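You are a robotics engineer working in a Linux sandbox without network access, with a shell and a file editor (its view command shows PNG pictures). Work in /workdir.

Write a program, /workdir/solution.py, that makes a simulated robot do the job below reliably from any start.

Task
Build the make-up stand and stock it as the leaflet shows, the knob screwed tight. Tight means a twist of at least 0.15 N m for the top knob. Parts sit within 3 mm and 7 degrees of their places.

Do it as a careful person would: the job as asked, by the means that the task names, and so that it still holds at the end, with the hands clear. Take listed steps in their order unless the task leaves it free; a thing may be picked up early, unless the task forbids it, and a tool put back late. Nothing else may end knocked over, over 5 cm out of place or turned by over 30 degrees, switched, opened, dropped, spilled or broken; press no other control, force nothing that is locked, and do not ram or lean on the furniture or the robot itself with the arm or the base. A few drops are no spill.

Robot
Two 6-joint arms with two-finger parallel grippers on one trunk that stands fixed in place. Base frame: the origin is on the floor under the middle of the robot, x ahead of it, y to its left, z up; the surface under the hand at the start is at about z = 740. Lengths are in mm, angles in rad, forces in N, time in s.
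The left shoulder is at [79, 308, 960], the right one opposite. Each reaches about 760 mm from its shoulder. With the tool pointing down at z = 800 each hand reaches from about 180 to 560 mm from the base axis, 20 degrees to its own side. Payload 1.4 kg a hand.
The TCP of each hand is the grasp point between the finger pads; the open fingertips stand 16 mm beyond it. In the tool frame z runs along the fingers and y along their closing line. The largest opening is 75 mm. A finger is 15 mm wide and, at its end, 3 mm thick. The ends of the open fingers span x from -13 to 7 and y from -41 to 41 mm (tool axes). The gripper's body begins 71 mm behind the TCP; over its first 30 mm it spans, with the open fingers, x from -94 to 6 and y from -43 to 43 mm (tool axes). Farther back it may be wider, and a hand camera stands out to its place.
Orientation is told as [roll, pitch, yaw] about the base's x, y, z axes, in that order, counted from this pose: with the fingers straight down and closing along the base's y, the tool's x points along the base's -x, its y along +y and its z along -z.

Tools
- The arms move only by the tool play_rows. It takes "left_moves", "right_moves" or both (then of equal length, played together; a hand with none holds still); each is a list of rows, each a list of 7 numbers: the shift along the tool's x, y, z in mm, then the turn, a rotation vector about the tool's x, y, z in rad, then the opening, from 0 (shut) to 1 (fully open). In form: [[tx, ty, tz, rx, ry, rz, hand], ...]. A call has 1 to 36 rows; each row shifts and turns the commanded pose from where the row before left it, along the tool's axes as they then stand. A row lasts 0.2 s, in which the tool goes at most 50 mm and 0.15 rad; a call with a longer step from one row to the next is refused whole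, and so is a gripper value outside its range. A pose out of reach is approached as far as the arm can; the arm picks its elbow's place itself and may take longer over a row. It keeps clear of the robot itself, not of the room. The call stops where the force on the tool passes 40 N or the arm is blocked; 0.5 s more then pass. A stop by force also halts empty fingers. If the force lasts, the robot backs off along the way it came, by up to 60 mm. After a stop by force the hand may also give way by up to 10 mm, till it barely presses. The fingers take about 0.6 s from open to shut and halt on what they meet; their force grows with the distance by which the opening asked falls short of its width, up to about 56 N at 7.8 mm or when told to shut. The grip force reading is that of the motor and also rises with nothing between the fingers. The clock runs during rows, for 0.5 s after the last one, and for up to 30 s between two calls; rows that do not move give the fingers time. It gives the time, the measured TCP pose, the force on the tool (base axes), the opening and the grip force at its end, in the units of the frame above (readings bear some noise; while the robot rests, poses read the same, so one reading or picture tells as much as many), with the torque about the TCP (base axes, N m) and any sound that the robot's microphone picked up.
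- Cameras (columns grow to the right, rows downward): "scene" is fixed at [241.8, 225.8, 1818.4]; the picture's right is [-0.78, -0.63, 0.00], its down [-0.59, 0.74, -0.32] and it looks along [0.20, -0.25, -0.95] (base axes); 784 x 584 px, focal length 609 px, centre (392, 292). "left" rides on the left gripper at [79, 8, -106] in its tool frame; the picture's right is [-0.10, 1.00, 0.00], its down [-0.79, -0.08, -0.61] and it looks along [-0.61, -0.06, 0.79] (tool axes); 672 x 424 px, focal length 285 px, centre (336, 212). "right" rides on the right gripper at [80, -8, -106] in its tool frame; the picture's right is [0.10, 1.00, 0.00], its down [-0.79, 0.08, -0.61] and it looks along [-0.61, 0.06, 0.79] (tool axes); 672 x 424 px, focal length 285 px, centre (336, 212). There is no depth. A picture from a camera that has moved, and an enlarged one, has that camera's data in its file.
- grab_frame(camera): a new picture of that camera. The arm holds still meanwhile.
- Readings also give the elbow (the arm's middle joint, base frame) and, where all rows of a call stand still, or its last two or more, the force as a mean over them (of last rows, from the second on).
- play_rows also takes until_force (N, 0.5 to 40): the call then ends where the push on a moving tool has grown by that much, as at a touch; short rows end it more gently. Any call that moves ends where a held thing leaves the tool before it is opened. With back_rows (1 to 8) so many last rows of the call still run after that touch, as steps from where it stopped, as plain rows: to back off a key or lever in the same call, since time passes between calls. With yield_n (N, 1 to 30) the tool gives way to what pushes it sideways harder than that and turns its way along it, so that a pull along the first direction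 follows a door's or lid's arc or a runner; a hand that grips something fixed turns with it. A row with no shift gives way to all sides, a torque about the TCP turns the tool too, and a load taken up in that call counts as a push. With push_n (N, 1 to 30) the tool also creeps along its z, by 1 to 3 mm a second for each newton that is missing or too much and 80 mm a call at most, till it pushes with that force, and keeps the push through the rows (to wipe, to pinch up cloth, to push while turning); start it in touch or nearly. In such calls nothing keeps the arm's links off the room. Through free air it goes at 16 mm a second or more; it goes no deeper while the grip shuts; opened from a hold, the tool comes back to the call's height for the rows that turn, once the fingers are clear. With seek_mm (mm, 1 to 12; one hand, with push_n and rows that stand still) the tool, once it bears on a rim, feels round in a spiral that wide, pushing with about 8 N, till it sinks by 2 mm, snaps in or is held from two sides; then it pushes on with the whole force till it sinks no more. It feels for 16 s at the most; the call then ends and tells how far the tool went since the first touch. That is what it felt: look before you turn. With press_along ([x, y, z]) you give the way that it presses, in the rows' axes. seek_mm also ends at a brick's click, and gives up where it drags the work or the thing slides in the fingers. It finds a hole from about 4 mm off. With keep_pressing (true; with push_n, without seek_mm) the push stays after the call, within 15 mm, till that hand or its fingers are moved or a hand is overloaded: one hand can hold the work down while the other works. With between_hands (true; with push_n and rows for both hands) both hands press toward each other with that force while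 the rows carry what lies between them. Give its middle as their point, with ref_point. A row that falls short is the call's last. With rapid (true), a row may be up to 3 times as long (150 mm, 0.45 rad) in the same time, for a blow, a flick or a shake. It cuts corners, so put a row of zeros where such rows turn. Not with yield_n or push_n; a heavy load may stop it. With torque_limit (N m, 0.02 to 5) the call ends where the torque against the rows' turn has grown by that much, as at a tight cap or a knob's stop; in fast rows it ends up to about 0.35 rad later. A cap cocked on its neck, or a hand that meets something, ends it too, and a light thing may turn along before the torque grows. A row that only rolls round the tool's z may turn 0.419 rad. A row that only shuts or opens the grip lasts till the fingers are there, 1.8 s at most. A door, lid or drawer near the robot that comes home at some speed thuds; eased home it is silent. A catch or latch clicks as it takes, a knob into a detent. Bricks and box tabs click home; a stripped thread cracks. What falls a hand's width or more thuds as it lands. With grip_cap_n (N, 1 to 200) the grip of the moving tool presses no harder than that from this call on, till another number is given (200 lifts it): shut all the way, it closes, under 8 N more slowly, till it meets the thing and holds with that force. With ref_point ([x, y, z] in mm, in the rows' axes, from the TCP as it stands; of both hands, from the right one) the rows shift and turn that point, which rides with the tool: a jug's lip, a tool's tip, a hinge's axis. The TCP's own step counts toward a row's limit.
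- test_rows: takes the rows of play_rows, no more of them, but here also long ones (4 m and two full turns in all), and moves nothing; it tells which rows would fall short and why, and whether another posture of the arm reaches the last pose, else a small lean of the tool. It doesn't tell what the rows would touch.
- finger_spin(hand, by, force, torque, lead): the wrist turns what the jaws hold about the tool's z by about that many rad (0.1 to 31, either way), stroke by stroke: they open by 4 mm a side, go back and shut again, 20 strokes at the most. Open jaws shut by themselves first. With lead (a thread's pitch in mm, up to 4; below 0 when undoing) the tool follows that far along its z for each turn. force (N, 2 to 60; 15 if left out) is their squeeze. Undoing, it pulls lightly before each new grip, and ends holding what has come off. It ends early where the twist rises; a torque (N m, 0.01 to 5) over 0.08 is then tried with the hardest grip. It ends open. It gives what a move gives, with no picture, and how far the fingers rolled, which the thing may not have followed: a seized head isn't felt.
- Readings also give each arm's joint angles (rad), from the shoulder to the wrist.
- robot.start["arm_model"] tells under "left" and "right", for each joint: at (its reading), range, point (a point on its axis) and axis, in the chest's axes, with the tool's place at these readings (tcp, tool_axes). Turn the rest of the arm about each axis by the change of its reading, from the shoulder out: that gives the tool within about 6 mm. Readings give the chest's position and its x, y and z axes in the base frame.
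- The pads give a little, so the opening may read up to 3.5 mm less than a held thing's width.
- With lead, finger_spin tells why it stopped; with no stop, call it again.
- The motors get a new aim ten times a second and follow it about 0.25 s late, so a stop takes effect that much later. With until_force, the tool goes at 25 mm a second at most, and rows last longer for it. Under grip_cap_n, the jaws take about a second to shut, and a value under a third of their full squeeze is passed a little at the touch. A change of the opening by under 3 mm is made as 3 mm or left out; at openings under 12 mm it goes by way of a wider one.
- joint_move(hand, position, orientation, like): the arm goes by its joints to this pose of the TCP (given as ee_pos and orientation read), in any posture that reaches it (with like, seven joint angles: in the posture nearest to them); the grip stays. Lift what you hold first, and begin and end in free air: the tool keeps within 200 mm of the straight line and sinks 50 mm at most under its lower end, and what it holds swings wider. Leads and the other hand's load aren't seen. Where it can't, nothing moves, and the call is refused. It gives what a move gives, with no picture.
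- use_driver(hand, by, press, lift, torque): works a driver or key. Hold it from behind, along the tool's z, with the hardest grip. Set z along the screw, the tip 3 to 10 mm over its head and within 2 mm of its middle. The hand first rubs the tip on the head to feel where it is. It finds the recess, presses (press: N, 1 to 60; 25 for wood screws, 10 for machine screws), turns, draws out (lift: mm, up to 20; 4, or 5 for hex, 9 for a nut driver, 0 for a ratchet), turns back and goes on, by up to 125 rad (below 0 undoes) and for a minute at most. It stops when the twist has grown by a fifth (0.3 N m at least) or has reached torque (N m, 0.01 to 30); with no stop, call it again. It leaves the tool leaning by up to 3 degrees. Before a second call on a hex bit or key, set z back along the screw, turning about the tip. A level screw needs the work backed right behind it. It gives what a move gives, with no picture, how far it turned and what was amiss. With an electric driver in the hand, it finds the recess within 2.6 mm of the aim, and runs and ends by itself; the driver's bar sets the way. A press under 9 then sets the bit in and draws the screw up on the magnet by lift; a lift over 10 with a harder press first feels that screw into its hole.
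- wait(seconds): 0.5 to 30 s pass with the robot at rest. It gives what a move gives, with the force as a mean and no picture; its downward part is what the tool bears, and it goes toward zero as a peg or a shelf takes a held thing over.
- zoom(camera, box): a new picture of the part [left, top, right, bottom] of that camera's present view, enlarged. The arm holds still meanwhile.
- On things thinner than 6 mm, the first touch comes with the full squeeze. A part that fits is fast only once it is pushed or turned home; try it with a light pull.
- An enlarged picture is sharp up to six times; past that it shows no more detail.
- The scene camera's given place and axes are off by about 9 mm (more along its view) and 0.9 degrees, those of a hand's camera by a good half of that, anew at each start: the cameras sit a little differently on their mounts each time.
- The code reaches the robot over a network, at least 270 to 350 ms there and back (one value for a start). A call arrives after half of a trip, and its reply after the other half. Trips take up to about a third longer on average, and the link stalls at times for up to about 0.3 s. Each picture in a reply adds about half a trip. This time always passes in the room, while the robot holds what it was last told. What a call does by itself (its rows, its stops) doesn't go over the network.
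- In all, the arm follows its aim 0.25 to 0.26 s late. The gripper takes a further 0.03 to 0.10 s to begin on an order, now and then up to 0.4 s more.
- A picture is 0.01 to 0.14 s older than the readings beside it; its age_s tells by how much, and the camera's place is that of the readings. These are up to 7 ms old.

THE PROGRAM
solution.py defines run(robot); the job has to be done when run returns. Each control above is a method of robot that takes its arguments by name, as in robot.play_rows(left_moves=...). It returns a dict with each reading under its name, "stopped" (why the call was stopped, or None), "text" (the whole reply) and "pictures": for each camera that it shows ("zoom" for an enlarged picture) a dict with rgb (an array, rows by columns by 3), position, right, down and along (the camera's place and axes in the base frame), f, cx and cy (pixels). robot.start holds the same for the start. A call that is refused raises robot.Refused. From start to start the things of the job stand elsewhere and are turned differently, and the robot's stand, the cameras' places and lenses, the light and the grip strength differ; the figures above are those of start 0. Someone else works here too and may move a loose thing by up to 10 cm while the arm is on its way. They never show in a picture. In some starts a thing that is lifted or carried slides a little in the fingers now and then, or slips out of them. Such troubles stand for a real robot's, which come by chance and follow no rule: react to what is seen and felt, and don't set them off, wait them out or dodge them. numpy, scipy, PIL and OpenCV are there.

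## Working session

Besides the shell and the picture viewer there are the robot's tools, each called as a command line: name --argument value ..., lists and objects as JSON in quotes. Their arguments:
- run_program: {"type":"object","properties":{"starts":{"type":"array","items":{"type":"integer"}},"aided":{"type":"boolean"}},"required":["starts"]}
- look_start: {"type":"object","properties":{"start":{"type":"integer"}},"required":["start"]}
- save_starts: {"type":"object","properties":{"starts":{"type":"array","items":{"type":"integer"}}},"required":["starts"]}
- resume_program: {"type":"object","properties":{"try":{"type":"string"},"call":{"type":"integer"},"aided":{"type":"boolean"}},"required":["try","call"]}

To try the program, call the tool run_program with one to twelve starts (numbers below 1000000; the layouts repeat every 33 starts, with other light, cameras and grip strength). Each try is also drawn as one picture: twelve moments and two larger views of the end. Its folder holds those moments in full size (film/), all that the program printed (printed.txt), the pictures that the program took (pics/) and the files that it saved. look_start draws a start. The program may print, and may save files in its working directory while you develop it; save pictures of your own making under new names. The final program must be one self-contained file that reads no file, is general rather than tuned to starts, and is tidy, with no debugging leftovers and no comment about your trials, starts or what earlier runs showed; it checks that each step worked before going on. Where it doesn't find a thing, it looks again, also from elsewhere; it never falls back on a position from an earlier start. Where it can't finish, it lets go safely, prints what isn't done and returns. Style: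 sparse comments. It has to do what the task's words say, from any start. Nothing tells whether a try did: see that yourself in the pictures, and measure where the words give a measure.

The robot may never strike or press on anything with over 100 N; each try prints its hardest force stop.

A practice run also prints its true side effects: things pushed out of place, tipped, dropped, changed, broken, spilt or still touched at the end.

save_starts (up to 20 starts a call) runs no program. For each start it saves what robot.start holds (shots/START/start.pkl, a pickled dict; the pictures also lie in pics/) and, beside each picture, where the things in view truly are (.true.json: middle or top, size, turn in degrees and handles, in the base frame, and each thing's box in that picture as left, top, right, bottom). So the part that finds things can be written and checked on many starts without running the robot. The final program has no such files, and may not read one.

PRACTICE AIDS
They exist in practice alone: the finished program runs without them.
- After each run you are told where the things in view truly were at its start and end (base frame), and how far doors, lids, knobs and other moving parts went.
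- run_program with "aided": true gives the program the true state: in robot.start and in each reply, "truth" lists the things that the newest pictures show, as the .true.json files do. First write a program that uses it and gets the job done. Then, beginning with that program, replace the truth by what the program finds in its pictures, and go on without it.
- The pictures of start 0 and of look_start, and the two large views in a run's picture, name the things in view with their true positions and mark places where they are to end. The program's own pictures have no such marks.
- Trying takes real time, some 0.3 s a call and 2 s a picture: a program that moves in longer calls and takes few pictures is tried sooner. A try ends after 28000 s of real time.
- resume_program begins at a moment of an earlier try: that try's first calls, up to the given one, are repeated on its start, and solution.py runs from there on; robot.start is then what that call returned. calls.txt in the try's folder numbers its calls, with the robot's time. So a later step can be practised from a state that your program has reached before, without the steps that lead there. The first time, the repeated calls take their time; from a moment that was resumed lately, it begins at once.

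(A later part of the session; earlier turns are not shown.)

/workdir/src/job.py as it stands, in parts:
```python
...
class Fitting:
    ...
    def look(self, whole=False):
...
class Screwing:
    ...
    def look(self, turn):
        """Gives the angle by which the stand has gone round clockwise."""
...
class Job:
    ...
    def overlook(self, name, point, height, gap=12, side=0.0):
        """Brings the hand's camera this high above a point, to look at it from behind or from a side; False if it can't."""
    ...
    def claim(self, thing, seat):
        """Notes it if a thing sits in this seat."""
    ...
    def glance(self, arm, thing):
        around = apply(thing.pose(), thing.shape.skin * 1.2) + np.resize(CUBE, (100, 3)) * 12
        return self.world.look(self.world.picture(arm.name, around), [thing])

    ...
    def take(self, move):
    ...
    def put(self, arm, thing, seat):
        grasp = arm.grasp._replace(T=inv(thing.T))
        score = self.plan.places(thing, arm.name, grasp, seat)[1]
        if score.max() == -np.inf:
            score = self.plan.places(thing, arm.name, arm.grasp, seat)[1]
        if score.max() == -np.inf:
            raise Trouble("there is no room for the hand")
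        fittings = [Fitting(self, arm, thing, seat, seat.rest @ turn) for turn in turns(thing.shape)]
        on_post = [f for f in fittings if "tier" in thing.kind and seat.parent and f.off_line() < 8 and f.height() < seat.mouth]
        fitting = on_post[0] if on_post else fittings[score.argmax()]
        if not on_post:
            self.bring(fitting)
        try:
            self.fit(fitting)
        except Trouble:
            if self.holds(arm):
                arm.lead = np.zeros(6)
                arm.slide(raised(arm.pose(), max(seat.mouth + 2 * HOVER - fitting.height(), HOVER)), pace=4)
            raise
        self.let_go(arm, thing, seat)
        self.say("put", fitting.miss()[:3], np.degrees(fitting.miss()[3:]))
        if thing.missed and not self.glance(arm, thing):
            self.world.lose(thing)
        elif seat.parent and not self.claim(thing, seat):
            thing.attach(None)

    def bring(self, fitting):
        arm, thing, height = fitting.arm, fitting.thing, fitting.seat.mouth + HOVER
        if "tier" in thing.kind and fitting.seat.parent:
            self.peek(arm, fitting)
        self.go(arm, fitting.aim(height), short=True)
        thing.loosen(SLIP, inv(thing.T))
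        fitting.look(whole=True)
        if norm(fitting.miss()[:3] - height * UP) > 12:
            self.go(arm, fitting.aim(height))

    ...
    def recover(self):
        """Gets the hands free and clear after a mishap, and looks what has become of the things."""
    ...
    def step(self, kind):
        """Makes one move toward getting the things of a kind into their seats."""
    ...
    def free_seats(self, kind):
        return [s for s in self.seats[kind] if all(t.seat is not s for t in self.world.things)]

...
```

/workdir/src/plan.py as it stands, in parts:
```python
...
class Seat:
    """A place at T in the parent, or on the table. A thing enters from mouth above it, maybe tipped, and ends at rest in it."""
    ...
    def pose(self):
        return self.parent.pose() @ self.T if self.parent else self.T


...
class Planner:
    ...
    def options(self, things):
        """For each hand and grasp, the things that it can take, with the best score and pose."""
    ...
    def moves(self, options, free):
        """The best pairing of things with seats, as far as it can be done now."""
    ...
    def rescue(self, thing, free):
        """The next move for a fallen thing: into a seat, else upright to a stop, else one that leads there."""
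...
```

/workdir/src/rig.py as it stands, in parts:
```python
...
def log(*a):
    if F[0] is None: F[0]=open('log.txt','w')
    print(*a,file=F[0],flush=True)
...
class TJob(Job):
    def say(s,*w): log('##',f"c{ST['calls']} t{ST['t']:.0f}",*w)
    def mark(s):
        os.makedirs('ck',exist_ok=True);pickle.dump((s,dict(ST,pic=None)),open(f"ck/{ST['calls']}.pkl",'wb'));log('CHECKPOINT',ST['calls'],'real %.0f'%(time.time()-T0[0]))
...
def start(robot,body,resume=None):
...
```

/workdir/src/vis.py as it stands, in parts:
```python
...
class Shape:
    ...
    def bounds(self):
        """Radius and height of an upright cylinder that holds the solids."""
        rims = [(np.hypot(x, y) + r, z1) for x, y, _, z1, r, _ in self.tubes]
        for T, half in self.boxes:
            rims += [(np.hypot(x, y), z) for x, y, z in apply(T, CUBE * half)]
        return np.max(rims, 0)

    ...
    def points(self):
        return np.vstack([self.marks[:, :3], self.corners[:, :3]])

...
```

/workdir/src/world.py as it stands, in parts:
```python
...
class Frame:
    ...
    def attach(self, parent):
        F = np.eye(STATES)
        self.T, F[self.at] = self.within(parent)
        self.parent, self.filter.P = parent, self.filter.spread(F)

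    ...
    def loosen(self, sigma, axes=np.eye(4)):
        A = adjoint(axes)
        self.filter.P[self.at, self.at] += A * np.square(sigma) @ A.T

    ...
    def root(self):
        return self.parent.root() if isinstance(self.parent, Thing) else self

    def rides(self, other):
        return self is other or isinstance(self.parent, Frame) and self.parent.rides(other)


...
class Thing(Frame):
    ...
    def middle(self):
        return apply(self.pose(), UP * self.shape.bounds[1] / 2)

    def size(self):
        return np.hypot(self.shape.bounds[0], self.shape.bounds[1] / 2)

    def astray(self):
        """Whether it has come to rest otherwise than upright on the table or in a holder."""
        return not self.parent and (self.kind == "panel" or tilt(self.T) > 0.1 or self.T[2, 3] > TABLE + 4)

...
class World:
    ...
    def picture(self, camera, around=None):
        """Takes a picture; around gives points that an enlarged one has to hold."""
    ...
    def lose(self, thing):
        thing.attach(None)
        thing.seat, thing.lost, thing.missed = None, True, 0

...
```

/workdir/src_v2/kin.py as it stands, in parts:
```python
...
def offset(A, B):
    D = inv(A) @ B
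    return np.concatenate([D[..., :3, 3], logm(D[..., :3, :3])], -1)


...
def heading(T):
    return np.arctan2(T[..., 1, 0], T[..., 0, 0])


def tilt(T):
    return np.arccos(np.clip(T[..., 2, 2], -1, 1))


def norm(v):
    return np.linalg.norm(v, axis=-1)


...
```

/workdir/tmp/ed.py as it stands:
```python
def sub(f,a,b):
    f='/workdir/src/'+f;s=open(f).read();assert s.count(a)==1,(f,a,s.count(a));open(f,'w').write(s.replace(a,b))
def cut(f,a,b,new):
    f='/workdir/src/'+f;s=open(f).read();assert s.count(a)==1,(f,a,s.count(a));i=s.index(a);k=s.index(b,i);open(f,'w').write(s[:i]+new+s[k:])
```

```bash
cd /workdir; head -18 runs/029_start14/log.txt | cut -c1-240
```

```text
CHECKPOINT 462 real 0
  p183 scene f1436 rac:0.99/151/s3/d0.8 sma:1.00/31/s0/d0.5 jar:0.89/55/s0/d0.4 jar:0.77/83/s0/d0.5 var:0.91/87/s0/d0.9 var:0.83/65/s0/d0.8 var:0.89/87/s0/d1.2 lip:0.76/25/s0/d0.1 lip:0.88/84/s1/d1.0
## c463 t902 MOVE jar [373.3 182.6] left lean 56 score 29 to [426.3  79.2 757.6]
  c464 t910 play l n30 [395.1 247.2 800.4] F [-0.1 -0.3  3.2] tz -0.06 gap 53.4 0.0  
  p184 left f285 lar:0.93/91/s1/d0.7 pan:0.47/19/s0/d0.3 jar:0.81/95/s1/d0.7
## c465 t910 seen True [0.1 0.2 0.1]
  c466 t913 play l n4 [392.6 236.4 781.7] F [0.2 1.2 2.7] tz -0.06 gap 53.4 0.2  
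  p185 left f649 jar:0.79/96/s3/d1.6
  c468 t915 play l n5 [388.1 217.6 757.3] F [-2.8 -0.1  3.5] tz -0.08 gap 53.4 0.1  
## c468 t915 at grasp [ 1.  -0.5  0.6] [-0.2 -0.1 -0.2]
  c469 t917 play l n1 [388.4 217.4 756.9] F [0.6 1.  1. ] tz -0.06 gap 37.3 50.9  
## c469 t917 gap 37.3 of 39
  c470 t919 play l n6 [387.2 217.9 780.6] F [ 2.8  0.4 -4.1] tz -0.06 gap 37.3 51.1  
  p186 left f556 jar*:0.86/58/s3/d0.1
  c472 t923 play l n25 [382.9 202.3 876.6] F [ 0.7  0.3 -0.1] tz -0.01 gap 0.0 39.4  stopped in row 5 (left hand): the held thing left the tool; the commanded pose is now the measured one
Traceback (most recent call last):
  File "/workdir/src/rig.py", line 75, in start
    try: body(j)
```

```bash
cd /workdir; cat > solution.py <<'E'
import sys;sys.path.insert(0,'/workdir/src')
from rig import *
def body(j):
    w=j.world;COUNTS['varnish']=COUNTS['lipstick']=3
    for kind in ('jar','lipstick'):
        for _ in range(5):
            if any(t.astray() or t.lost for t in w.all(kind)):
                j.mark()
                try: j.step(kind)
                except Trouble as t: j.say('TROUBLE',t);j.recover()
def run(robot): start(robot,body,resume=('027_start14',462))
E
```

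```text
(no output)
```

resume_program --try "027_start14" --call 462

```text
start 14: the program ran to its end; ended at 1016 s after 60 calls; force stops 0; side effects: mo varnish3 on the floor; picture: runs/030_start14/film.png
truly, at the start (base frame, mm): large tier middle [564.0, 234.0, 750.0], turned 170.0 degrees; small tier middle [523.0, -115.0, 753.0], turned 179.0 degrees; divider panel middle [375.0, 411.0, 786.0], turned -99.0 degrees; night cream jar middle [628.0, 386.0, 759.0], turned -177.0 degrees; nail varnish bottle middle [660.0, 36.0, 774.0], turned 90.0 degrees; navy lipstick middle [437.0, -312.0, 776.0], turned 9.0 degrees; divider panel middle [412.0, 405.0, 786.0], turned -99.0 degrees; night cream jar middle [376.0, 305.0, 759.0], turned 17.0 degrees; nail varnish bottle middle [388.0, -202.0, 774.0], turned -58.0 degrees; navy lipstick middle [332.0, -222.0, 776.0], turned 14.0 degrees; divider panel middle [450.0, 399.0, 786.0], turned -99.0 degrees; night cream jar middle [387.0, 80.0, 759.0], turned 97.0 degrees; nail varnish bottle middle [483.0, -288.0, 774.0], turned -32.0 degrees; navy lipstick middle [411.0, -153.0, 776.0], turned -46.0 degrees; divider panel middle [487.0, 393.0, 786.0], turned -99.0 degrees; night cream jar middle [384.0, -59.0, 759.0], turned 157.0 degrees
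truly, at the end (base frame, mm): large tier middle [476.0, 49.0, 764.0], turned -86.0 degrees; small tier middle [526.0, -118.0, 753.0], turned -179.0 degrees; divider panel middle [479.0, 2.0, 796.0], turned -86.0 degrees; night cream jar middle [439.0, 6.0, 777.0], turned -164.0 degrees; nail varnish bottle middle [654.0, 51.0, 774.0], turned 88.0 degrees; navy lipstick middle [490.0, -157.0, 780.0], turned 94.0 degrees; divider panel middle [428.0, 45.0, 796.0], turned -175.0 degrees; night cream jar middle [434.0, 86.0, 777.0], turned 152.0 degrees; nail varnish bottle middle [388.0, -202.0, 774.0], turned -58.0 degrees; navy lipstick middle [332.0, -222.0, 776.0], turned 14.0 degrees; divider panel middle [524.0, 53.0, 796.0], turned -176.0 degrees; night cream jar middle [360.0, 92.0, 759.0], turned 103.0 degrees; nail varnish bottle middle [484.0, -288.0, 774.0], turned -31.0 degrees; navy lipstick middle [183.0, -75.0, 56.0], turned 49.0 degrees; divider panel middle [469.0, 98.0, 796.0], turned -86.0 degrees; night cream jar middle [517.0, 14.0, 777.0], turned -101.0 degrees
missing [] seated 9 real 223 522 207
```

```bash
cd /workdir; grep -E "^##|TROUBLE|CHECK" runs/030_start14/log.txt | cut -c1-170
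```

```text
CHECKPOINT 462 real 0
## c463 t902 MOVE jar [373.3 182.5] left lean 56 score 29 to [426.3  79.2 757.6]
## c465 t911 seen True [0.1 0.2 0.1]
## c468 t916 at grasp [ 0.9 -0.1  0.3] [-0.   0.3 -0.1]
## c469 t917 gap 37.4 of 39
## c473 t927 look True True [ 9.   3.1 26.9] [ 0.9 -1.4  0.2]
## c475 t930 look True True [-2.1 -1.2 11.5] [-0.4  0.4  0.2]
## c477 t932 look True True [-0.9 -1.   9.9] [-0.2 -0.1  0.1]
## c479 t935 look True True [-1.7 -1.2  0.7] [-0.2 -0.2  0.1]
## c482 t939 put [-1.6 -1.4  0.6] [-0.1 -0.1  0.1]
CHECKPOINT 482 real 56
## c483 t939 MOVE lipstick [ 415.5 -411.1] right lean 90 score 22 to [ 560. -280.  740.]
## c486 t953 seen True [ 0.2  0.1 -0. ]
## c489 t958 at grasp [-0.6 -0.4 -0.8] [0.4 0.1 0.2]
## c490 t960 gap 71.0 of 72
## c494 t971 look True False [ 4.   0.2 16.4] [ 0.2 -0.3 -0.5]
## c496 t973 look True False [-1.6 -0.2  5.6] [0.2 0.3 0. ]
## c500 t978 put [-4.2 -1.2  0. ] [ 0.1 -0.   0.1]
CHECKPOINT 500 real 152
## c501 t978 MOVE lipstick [ 600.  -277.4] right lean 55 score 25 to [ 474.  -159.3  743.9]
## c503 t985 seen True [-0.  -0.8  0. ]
## c506 t989 at grasp [-0.2 -0.7  0.5] [ 0.1 -0.   0.5]
## c507 t991 gap 19.5 of 20
## c511 t1001 look True True [-2.6 -2.7 25.4] [-1.3  0.1  0.2]
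## c513 t1004 look True True [ 1.7 -0.4 19.5] [ 0.3 -0.8  0.1]
## c515 t1006 look True True [-0.2  0.1 19.2] [0.6 0.5 0.2]
## c517 t1009 look True True [0.4 0.2 6.2] [ 0.9  0.5 -0.6]
## c522 t1016 put [0.6 2.8 1. ] [ 1.3 -0.1 -0.4]
```

```bash
cd /workdir
PYTHONPATH=/workdir/tmp python - <<'E'
from ed import *
cut('job.py',"        if thing.missed and not self.glance(arm, thing):\n            self.world.lose(thing)","    def bring(",'''        self.confirm(arm, thing, seat)

    def confirm(self, arm, thing, seat):
        """Checks that a thing is where it was put; in doubt, from other sides."""
        def there():
            return not thing.missed and (not seat.parent or self.claim(thing, seat))

        for side in (None, 0.8, -0.8, 0.0):
            if there():
                return
            if side is None or self.overlook(arm.name, thing.middle(), 200, 75, side):
                thing.loosen((1, 1, 1, 0.01, 0.01, 0.01))
                view = self.world.picture(arm.name, thing.root().middle() + CUBE * (thing.root().size() + 15))
                self.world.look(view, [t for t in self.world.things if t.rides(thing.root())])
                self.say("confirm", offset(seat.pose(), thing.pose())[:3])
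        if thing.missed:
            self.world.lose(thing)
        elif not there():
            thing.attach(None)

''')
E
cat > solution.py <<'E'
import sys;sys.path.insert(0,'/workdir/src')
from rig import *
def near(j,kind,p): return min([t for t in j.world.all(kind) if not t.lost],key=lambda t:norm(t.middle()[:2]-p))
def lay(j,t,R,spots):
    t.astray=lambda:True
    o=j.plan.options([t]);del t.astray
    best=[]
    for p in spots:
        for a in range(0,360,40):
            rest=pose(R,(0,0,-(t.shape.points@R[2]).min()));rest[:2,3]=-(R@(UP*t.shape.bounds[1]/2))[:2]
            best+=j.plan.moves(o,[Seat(None,pose(rz(a*DEG),(*p,TABLE)),0,rest=rest)])
    m=max(best,key=lambda m:m.score);j.say('LAY',t.kind,m.score,m.seat.T[:2,3],np.degrees(heading(m.seat.T)))
    if j.take(m): j.put(j.arms[m.hand],t,m.seat)
def body(j):
    w=j.world;COUNTS['varnish']=COUNTS['lipstick']=3
    p=near(j,'panel',(420,40));v=near(j,'varnish',(388,-202));k=w.one('knob')
    for t,steps in ((p,[(ry(QUARTER)@rz(QUARTER),[(480,260),(500,230)])]),(v,[(ry(QUARTER),[(400,-130),(380,-80)])]),(k,[(ry(QUARTER),[(560,-260),(520,-230),(400,-290)]),(ry(np.pi),[(560,-260),(400,-290)])])):
        try:
            for R,spots in steps: lay(j,t,R,spots)
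            w.lose(t);j.recover();j.mark()
            for _ in range(4):
                if t.astray() or t.lost:
                    try:
                        m=j.plan.rescue(t,j.free_seats(t.kind) if t is not k else []) if not t.lost else None
                        j.say('RESCUE',m and (m.thing.kind,m.score,np.degrees(np.pi-tilt(m.grasp.T)),m.seat.pose()[:3,3],tilt(m.seat.rest)))
                        if j.take(m): (j.shift_stand if m.thing.kind=='base' else j.put)(j.arms[m.hand],m.thing,m.seat)
                    except Trouble as e: j.say('TROUBLE',e);j.recover()
        except Exception: log(traceback.format_exc());j.recover()
def run(robot): start(robot,body,resume=('027_start14',462))
E
```

```text
(no output)
```

resume_program --try "027_start14" --call 462

```text
start 14: the program ran to its end; ended at 1106 s after 101 calls; force stops 0; side effects: mo varnish3 on the floor; picture: runs/031_start14/film.png
truly, at the start (base frame, mm): large tier middle [564.0, 234.0, 750.0], turned 170.0 degrees; small tier middle [523.0, -115.0, 753.0], turned 179.0 degrees; divider panel middle [375.0, 411.0, 786.0], turned -99.0 degrees; night cream jar middle [628.0, 386.0, 759.0], turned -177.0 degrees; nail varnish bottle middle [660.0, 36.0, 774.0], turned 90.0 degrees; navy lipstick middle [437.0, -312.0, 776.0], turned 9.0 degrees; divider panel middle [412.0, 405.0, 786.0], turned -99.0 degrees; night cream jar middle [376.0, 305.0, 759.0], turned 17.0 degrees; nail varnish bottle middle [388.0, -202.0, 774.0], turned -58.0 degrees; navy lipstick middle [332.0, -222.0, 776.0], turned 14.0 degrees; divider panel middle [450.0, 399.0, 786.0], turned -99.0 degrees; night cream jar middle [387.0, 80.0, 759.0], turned 97.0 degrees; nail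 varnish bottle middle [483.0, -288.0, 774.0], turned -32.0 degrees; navy lipstick middle [411.0, -153.0, 776.0], turned -46.0 degrees; divider panel middle [487.0, 393.0, 786.0], turned -99.0 degrees; night cream jar middle [384.0, -59.0, 759.0], turned 157.0 degrees
truly, at the end (base frame, mm): large tier middle [476.0, 49.0, 764.0], turned -86.0 degrees; small tier middle [524.0, -115.0, 753.0], turned 179.0 degrees; divider panel middle [479.0, 2.0, 796.0], turned -86.0 degrees; night cream jar middle [439.0, 6.0, 777.0], turned -164.0 degrees; nail varnish bottle middle [654.0, 51.0, 774.0], turned 88.0 degrees; navy lipstick middle [468.0, -406.0, 751.0], turned 85.0 degrees; divider panel middle [428.0, 45.0, 796.0], turned -175.0 degrees; night cream jar middle [383.0, 205.0, 759.0], turned -22.0 degrees; nail varnish bottle middle [472.0, -115.0, 778.0], turned 37.0 degrees; navy lipstick middle [332.0, -222.0, 776.0], turned 14.0 degrees; divider panel middle [524.0, 53.0, 796.0], turned -176.0 degrees; night cream jar middle [360.0, 92.0, 759.0], turned 103.0 degrees; nail varnish bottle middle [484.0, -288.0, 774.0], turned -31.0 degrees; navy lipstick middle [183.0, -75.0, 56.0], turned 49.0 degrees; divider panel middle [469.0, 98.0, 796.0], turned -86.0 degrees; night cream jar middle [517.0, 14.0, 777.0], turned -101.0 degrees
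missing [] seated 8 real 375 563 231
```

```bash
cd /workdir; grep -E "^##|TROUBLE|CHECK|Error" runs/031_start14/log.txt | cut -c1-170
```

```text
ValueError: max() iterable argument is empty
## c468 t911 LAY varnish 28.938080653983306 [380. -80.] -160.00000000000003
## c470 t923 seen True [ 0.  0. -0.]
## c473 t928 at grasp [-6.1 -0.9 -0.6] [ 0.4 -1.1  0.8]
## c474 t930 at grasp [-0.6 -0.3 -0.1] [ 0.4 -0.5  0.5]
## c475 t931 gap 15.2 of 16.4
## c479 t940 look True False [ 0.3  1.6 13.8] [ 0.1 -1.5  1.2]
## c481 t943 look True False [ 2.  -0.6  4.1] [-0.1  0.4 -0.1]
## c486 t950 put [-1.8 -1.9  0.1] [-0.2  0.  -0.2]
## c487 t950 confirm [-35.8  -1.8  13.3]
## c489 t958 confirm [-35.8  -1.8  13.3]
## c491 t962 confirm [-35.8  -1.8  13.3]
## c493 t966 confirm [-39.2  -9.   12.3]
## c500 t979 examine 0.61/91 0.58/91 0.57/91 0.53/95 0.52/103 0.47/77 0.45/93 0.43/77
## c503 t984 examine 0.68/91 0.67/91 0.67/91 0.67/91 0.67/91 0.65/90 0.56/94 0.50/89
## c506 t992 examine 0.62/91 0.62/91 0.62/91 0.62/91 0.62/91 0.62/91 0.62/91 0.62/91
## c506 t992 found varnish [378.4 -61.8 753.2] 90.00423654160036
CHECKPOINT 511 real 188
## c511 t1001 RESCUE ('varnish', np.float64(27.745604619200353), np.float64(56.0), array([ 459.7, -121.5,  743.9]), np.float64(0.0))
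## c514 t1016 seen True [ 0.1 -0.   0.1]
## c517 t1020 at grasp [ 1.6 -2.8 -1.8] [ 0.2  0.1 -0.4]
## c518 t1022 at grasp [-0.1 -0.2  0.4] [-0.1  0.2 -0. ]
## c519 t1024 gap 15.1 of 16.4
## c523 t1034 look True True [ 1.9 -4.5 24.3] [-1.9 -0.6  0. ]
## c526 t1039 look True True [ 0.5 -1.1 17.2] [-0.2 -0.5  0.1]
## c528 t1041 look True True [ 0.  -0.4  6.6] [ 0.  -0.2  0. ]
## c532 t1047 put [-0.4  0.5 -0.2] [ 0.6 -0.5 -0. ]
## c532 t1047 LAY knob 22.14532437342121 [ 520. -230.] 160.0
## c535 t1061 seen True [-0.1 -0.7 -0.1]
## c538 t1065 at grasp [ 1.7 -1.8 -1.2] [0.2 0.3 0.3]
## c539 t1067 at grasp [-0.8  1.4  1.7] [-0.4  0.2 -0.3]
## c540 t1070 at grasp [-1.8  1.7  1. ] [-0.3  0.2 -0.4]
## c542 t1073 gap 28.3 of 28
## c552 t1087 examine 0.73/78 0.72/78 0.69/76 0.67/73 0.53/8 0.51/9 0.47/47 0.45/18
## c555 t1092 examine 0.76/77 0.76/77 0.76/77 0.76/77 0.75/77 0.74/77 0.74/78 0.73/78
## c558 t1098 examine 0.77/77 0.77/77 0.77/77 0.77/77 0.77/77 0.76/77 0.76/77 0.76/77
## c558 t1098 found knob [ 648.2 -336.   754.1] 76.75213097020954
```

```bash
cd /workdir; head -20 runs/031_start14/log.txt | cut -c1-200; grep -n "c48[0-9]\|p19[0-4]" runs/031_start14/log.txt | cut -c1-220;  sed -n '/c540 t1070 at/,/c552/p' runs/031_start14/log.txt | cut -c1-220; tail -14 runs/031_start14/log.txt | cut -c1-220
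```

```text
Traceback (most recent call last):
  File "solution.py", line 19, in body
    for R,spots in steps: lay(j,t,R,spots)
                          ~~~^^^^^^^^^^^^^
  File "solution.py", line 12, in lay
    m=max(best,key=lambda m:m.score);j.say('LAY',t.kind,m.score,m.seat.T[:2,3],np.degrees(heading(m.seat.T)))
ValueError: max() iterable argument is empty

  p183 left f285 lar:0.87/123/s1/d0.7 kno:1.00/20/s2/d2.2 pan:0.37/41/s1/d0.5 pan:0.96/23/s1/d0.5 jar:0.81/69/s1/d0.6 jar:0.82/96/s0/d0.4 pan:0.27/41/s0/d0.3
  c464 t911 play l n33 [ -4.8 520.5 989.9] F [0.4 1.  2.8] tz -0.04 gap 53.4 0.0  
  p184 scene f2428 lar:0.84/67/s1/d5.3 sma:1.00/347/s1/d5.5 bas:0.99/70/s0/d0.3 kno:1.00/50/s0/d0.7 pan:0.00/33/s0/d0.0 pan:0.98/41/s0/d0.3 pan:1.00/42/s1/d0.4 pan:1.00/25/s1/d0.3 var:0.86/87/s0/d0.3 
  p185 scene f2139 lar:0.86/264/s2/d6.0 sma:0.99/347/s1/d4.6 bas:0.99/70/s0/d0.2 kno:1.00/50/s0/d0.6 pan:0.28/53/s0/d0.4 pan:0.98/41/s0/d0.6 pan:0.96/55/s0/d0.7 pan:1.00/25/s0/d0.3 jar:0.80/97/s0/d1.1
  p186 scene f1850 lar:0.86/264/s2/d6.4 rac:0.99/151/s4/d0.7 sma:0.99/346/s1/d3.5 bas:0.99/70/s0/d0.2 kno:1.00/50/s0/d0.8 pan:0.26/53/s0/d0.2 pan:0.98/41/s0/d0.4 pan:0.96/55/s0/d0.7 pan:1.00/25/s0/d0.
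  p187 scene f1561 lar:0.86/264/s1/d5.5 rac:0.99/151/s3/d0.8 sma:1.00/50/s0/d0.1 bas:1.00/33/s0/d0.2 pan:0.34/53/s0/d0.2 pan:1.00/24/s0/d0.4 pan:0.96/55/s0/d0.3 jar:0.86/97/s0/d0.9 jar:0.80/97/s0/d0.6
## c468 t911 LAY varnish 28.938080653983306 [380. -80.] -160.00000000000003
  c469 t923 play l n32 [ 369.2 -159.7  829.5] F [-4.5  5.8  2. ] tz 0.08 gap 30.4 0.0  
  p188 left f285 sma:0.97/210/s5/d1.8 kno:1.00/52/s0/d0.3 var:0.70/86/s2/d0.8 var:0.80/86/s4/d1.1 lip:0.91/45/s5/d1.7 lip:0.89/96/s3/d0.8 lip:1.00/31/s1/d0.5
## c470 t923 seen True [ 0.  0. -0.]
  c471 t925 play l n4 [ 373.6 -177.   823.1] F [-4.5  5.2  1.9] tz 0.11 gap 30.4 0.1  
  p189 left f499 var:0.72/86/s4/d2.2
28:  p190 left f415 var*:0.84/68/s2/d1.9
30:  p191 left f285 lar:0.89/63/s3/d1.3 sma:0.99/82/s19/d4.5 jar:0.82/28/s2/d0.7 jar:0.67/21/s1/d0.2 var*:0.81/67/s0/d0.2 lip:0.90/70/s2/d0.9
32:  c480 t943 play l n7 [361.5 -80.7 766.2] F [-1.2  3.6  1.6] tz 0.07 gap 15.1 51.0  
33:  p192 left f592 var*:0.74/69/s0/d0.1
34:## c481 t943 look True False [ 2.  -0.6  4.1] [-0.1  0.4 -0.1]
35:  c482 t945 play l n4 [364.2 -79.2 763.4] F [-2.7  6.9  4.5] tz 0.07 gap 15.1 51.2  
36:  c483 t946 play l n2 [364.6 -79.5 762.9] F [-1.4  1.2  4.5] tz 0.07 gap 15.1 50.9  
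37:  c484 t948 play l n1 [363.6 -74.8 762.9] F [-1.9  2.7  4.7] tz -0.02 gap 36.9 0.0  
38:  c485 t950 play l n9 [337.1 -77.  800.4] F [ 1.2 -0.6 -3.2] tz -0.05 gap 37.1 0.0  
39:  p193 left f285 var:0.22/83/s1/d1.8
40:## c486 t950 put [-1.8 -1.9  0.1] [-0.2  0.  -0.2]
41:  p194 left f492 var:0.19/86/s3/d3.5
42:## c487 t950 confirm [-35.8  -1.8  13.3]
43:  c488 t958 play l n27 [343.1 -83.8 880.4] F [-3.7  5.1 -2.2] tz -0.07 gap 75.0 0.0  
45:## c489 t958 confirm [-35.8  -1.8  13.3]
## c540 t1070 at grasp [-1.8  1.7  1. ] [-0.3  0.2 -0.4]
  c541 t1072 play r n6 [ 632.6 -324.8  776.7] F [-2.1 -0.9  3.2] tz 0.03 gap 42.0 0.0  
  c542 t1073 play r n1 [ 632.6 -324.7  776.6] F [-9.4 -2.8  4.7] tz -0.05 gap 28.3 50.7  
## c542 t1073 gap 28.3 of 28
  c543 t1075 play r n6 [ 633.4 -323.9  799.1] F [ 0.9  0.4 -4. ] tz 0.0 gap 28.3 51.0  
  p219 right f838 kno*:0.82/17/s4/d2.8
  c545 t1078 play r n27 [ 631.  -323.6  894.7] F [11.9  3.8 -1.2] tz 0.01 gap 0.0 35.9  stopped in row 3 (right hand): the held thing left the tool; the commanded pose is now the measured one
Traceback (most recent call last):
  File "solution.py", line 19, in body
    for R,spots in steps: lay(j,t,R,spots)
                          ~~~^^^^^^^^^^^^^
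  File "solution.py", line 13, in lay
    if j.take(m): j.put(j.arms[m.hand],t,m.seat)
                  ~~~~~^^^^^^^^^^^^^^^^^^^^^^^^^
  File "/workdir/src/job.py", line 451, in put
    self.bring(fitting)
    ~~~~~~~~~~^^^^^^^^^
  File "/workdir/src/job.py", line 485, in bring
    self.go(arm, fitting.aim(height), short=True)
    ~~~~~~~^^^^^^^^^^^^^^^^^^^^^^^^^^^^^^^^^^^^^^
  File "/workdir/src/job.py", line 274, in go
    self.fly(arm, T, gap, short)
    ~~~~~~~~^^^^^^^^^^^^^^^^^^^^
  File "/workdir/src/job.py", line 290, in fly
    arm.follow(way[:end], clear[:end])
    ~~~~~~~~~~^^^^^^^^^^^^^^^^^^^^^^^^
  File "/workdir/src/arm.py", line 93, in follow
    self.slide(*forward(self.name, np.array([np.interp(at, ticks, q) for q in way.T]).T)[-1], pace=47, still=1)
    ~~~~~~~~~~^^^^^^^^^^^^^^^^^^^^^^^^^^^^^^^^^^^^^^^^^^^^^^^^^^^^^^^^^^^^^^^^^^^^^^^^^^^^^^^^^^^^^^^^^^^^^^^^^
  File "/workdir/src/arm.py", line 80, in slide
    self.play(offset(poses[:-1], poses[1:]))
    ~~~~~~~~~^^^^^^^^^^^^^^^^^^^^^^^^^^^^^^^
  File "/workdir/src/arm.py", line 70, in play
    raise Trouble(halted)
arm.Trouble: stopped in row 3 (right hand): the held thing left the tool; the commanded pose is now the measured one

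  p220 right f285 var:0.21/29/s1/d1.2 lip:0.88/68/s4/d2.6 lip:0.85/94/s7/d1.9
  c547 t1080 join r n0 [ 630.9 -323.2  894. ] F [3.9 1.5 0.6] tz -0.03 gap 0.0 35.9  
  c548 t1084 play r n18 [ 535.7 -321.2  932.7] F [10.2 -0.4  1.9] tz 0.03 gap 12.0 0.1  
  p221 right f285 sma:0.99/361/s3/d2.7 var:0.84/80/s0/d0.6
  c550 t1087 play r n5 [ 562.2 -317.7  889.5] F [ 8.8 -1.4  0.3] tz 0.03 gap 74.7 0.2  
  p222 right f285 sma:0.99/145/s1/d1.3
## c552 t1087 examine 0.73/78 0.72/78 0.69/76 0.67/73 0.53/8 0.51/9 0.47/47 0.45/18
  c553 t1092 play r n9 [ 588.6 -392.7  893.1] F [-4.1  2.9  0. ] tz -0.04 gap 74.7 0.0  
  p224 right f285 lar:0.75/138/s2/d2.5 rac:0.65/57/s0/d0.4 sma:0.97/462/s0/d0.2 bas:0.89/89/s2/d1.6 pan:0.89/46/s0/d0.6 pan:0.92/24/s0/d0.5 pan:0.88/52/s1/d0.2 jar:0.86/66/s0/d0.3 jar:0.91/79/s0/d0.3 var:0.81/67/s0/d0.5 
## c555 t1092 examine 0.76/77 0.76/77 0.76/77 0.76/77 0.75/77 0.74/77 0.74/78 0.73/78
  c556 t1098 play r n15 [ 604.7 -244.   890.5] F [-10.5  -2.9  -1.3] tz 0.01 gap 74.7 0.1  
  p226 right f285 lip:0.86/73/s1/d1.2
## c558 t1098 examine 0.77/77 0.77/77 0.77/77 0.77/77 0.77/77 0.76/77 0.76/77 0.76/77
## c558 t1098 found knob [ 648.2 -336.   754.1] 76.75213097020954
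  c559 t1104 play r n14 [ 238.4 -471.1  988.4] F [ 3.4 -2.2  1.2] tz -0.03 gap 74.7 0.2  
  p228 scene f2428 lar:0.84/67/s1/d5.0 sma:0.96/286/s1/d5.1 bas:0.97/70/s0/d0.1 kno:1.00/52/s0/d1.1 pan:0.03/33/s0/d0.1 pan:0.98/42/s0/d0.2 pan:1.00/42/s0/d0.4 pan:1.00/25/s0/d0.2 var:0.81/68/s0/d0.3 var:0.88/88/s0/d0.2 
  p229 scene f2139 lar:0.86/265/s1/d5.4 sma:0.96/286/s1/d4.0 bas:1.00/70/s0/d0.4 kno:1.00/52/s1/d1.4 pan:0.30/53/s0/d0.2 pan:0.98/42/s0/d0.6 pan:0.96/55/s0/d0.6 pan:1.00/25/s0/d0.2 jar:0.82/97/s0/d1.1 jar:0.81/97/s0/d0.8
  p230 scene f1850 lar:0.85/265/s1/d5.9 rac:0.99/151/s3/d0.9 sma:0.95/285/s0/d2.2 bas:0.99/70/s0/d0.2 kno:1.00/52/s0/d1.0 pan:0.36/53/s0/d0.2 pan:0.98/42/s0/d0.4 pan:0.96/55/s0/d0.5 pan:1.00/25/s0/d0.1 jar:0.84/97/s0/d1.
  p231 scene f1561 lar:0.86/265/s1/d5.1 rac:0.99/151/s2/d0.9 sma:0.96/50/s0/d0.3 bas:1.00/33/s0/d0.1 pan:0.38/53/s0/d0.3 pan:0.96/26/s0/d0.4 pan:0.98/55/s0/d0.3 jar:0.87/97/s0/d0.9 jar:0.80/97/s0/d0.7 var:0.87/69/s0/d0.8
left [ 0.9 -0.7  0.1  0.6 -0.6 -5.7  0.7 -0.2  0.8] [ 0.5 -0.6 -0.4]
right [-1.   0.2 -0.2  3.6  0.1 -2.1  0.1  0.2  0.8] [1.2 0.2 0.4]
```

```bash
cd /workdir && wc -l src/*.py && cat solution.py && ls runs | tail -8
```

```text
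    97 src/arm.py
    36 src/dev.py
    13 src/draw.py
   631 src/job.py
   145 src/kin.py
   439 src/plan.py
    79 src/rig.py
   195 src/shapes.py
   419 src/vis.py
   469 src/world.py
    35 src/x1.py
  2558 total
import sys;sys.path.insert(0,'/workdir/src')
from rig import *
def near(j,kind,p): return min([t for t in j.world.all(kind) if not t.lost],key=lambda t:norm(t.middle()[:2]-p))
def lay(j,t,R,spots):
    t.astray=lambda:True
    o=j.plan.options([t]);del t.astray
    best=[]
    for p in spots:
        for a in range(0,360,40):
            rest=pose(R,(0,0,-(t.shape.points@R[2]).min()));rest[:2,3]=-(R@(UP*t.shape.bounds[1]/2))[:2]
            best+=j.plan.moves(o,[Seat(None,pose(rz(a*DEG),(*p,TABLE)),0,rest=rest)])
    m=max(best,key=lambda m:m.score);j.say('LAY',t.kind,m.score,m.seat.T[:2,3],np.degrees(heading(m.seat.T)))
    if j.take(m): j.put(j.arms[m.hand],t,m.seat)
def body(j):
    w=j.world;COUNTS['varnish']=COUNTS['lipstick']=3
    p=near(j,'panel',(420,40));v=near(j,'varnish',(388,-202));k=w.one('knob')
    for t,steps in ((p,[(ry(QUARTER)@rz(QUARTER),[(480,260),(500,230)])]),(v,[(ry(QUARTER),[(400,-130),(380,-80)])]),(k,[(ry(QUARTER),[(560,-260),(520,-230),(400,-290)]),(ry(np.pi),[(560,-260),(400,-290)])])):
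        try:
            for R,spots in steps: lay(j,t,R,spots)
            w.lose(t);j.recover();j.mark()
            for _ in range(4):
                if t.astray() or t.lost:
                    try:
                        m=j.plan.rescue(t,j.free_seats(t.kind) if t is not k else []) if not t.lost else None
                        j.say('RESCUE',m and (m.thing.kind,m.score,np.degrees(np.pi-tilt(m.grasp.T)),m.seat.pose()[:3,3],tilt(m.seat.rest)))
                        if j.take(m): (j.shift_stand if m.thing.kind=='base' else j.put)(j.arms[m.hand],m.thing,m.seat)
                    except Trouble as e: j.say('TROUBLE',e);j.recover()
        except Exception: log(traceback.format_exc());j.recover()
def run(robot): start(robot,body,resume=('027_start14',462))
024_start19
025_start14
026_start14
027_start14
028_start14
029_start14
030_start14
031_start14
```

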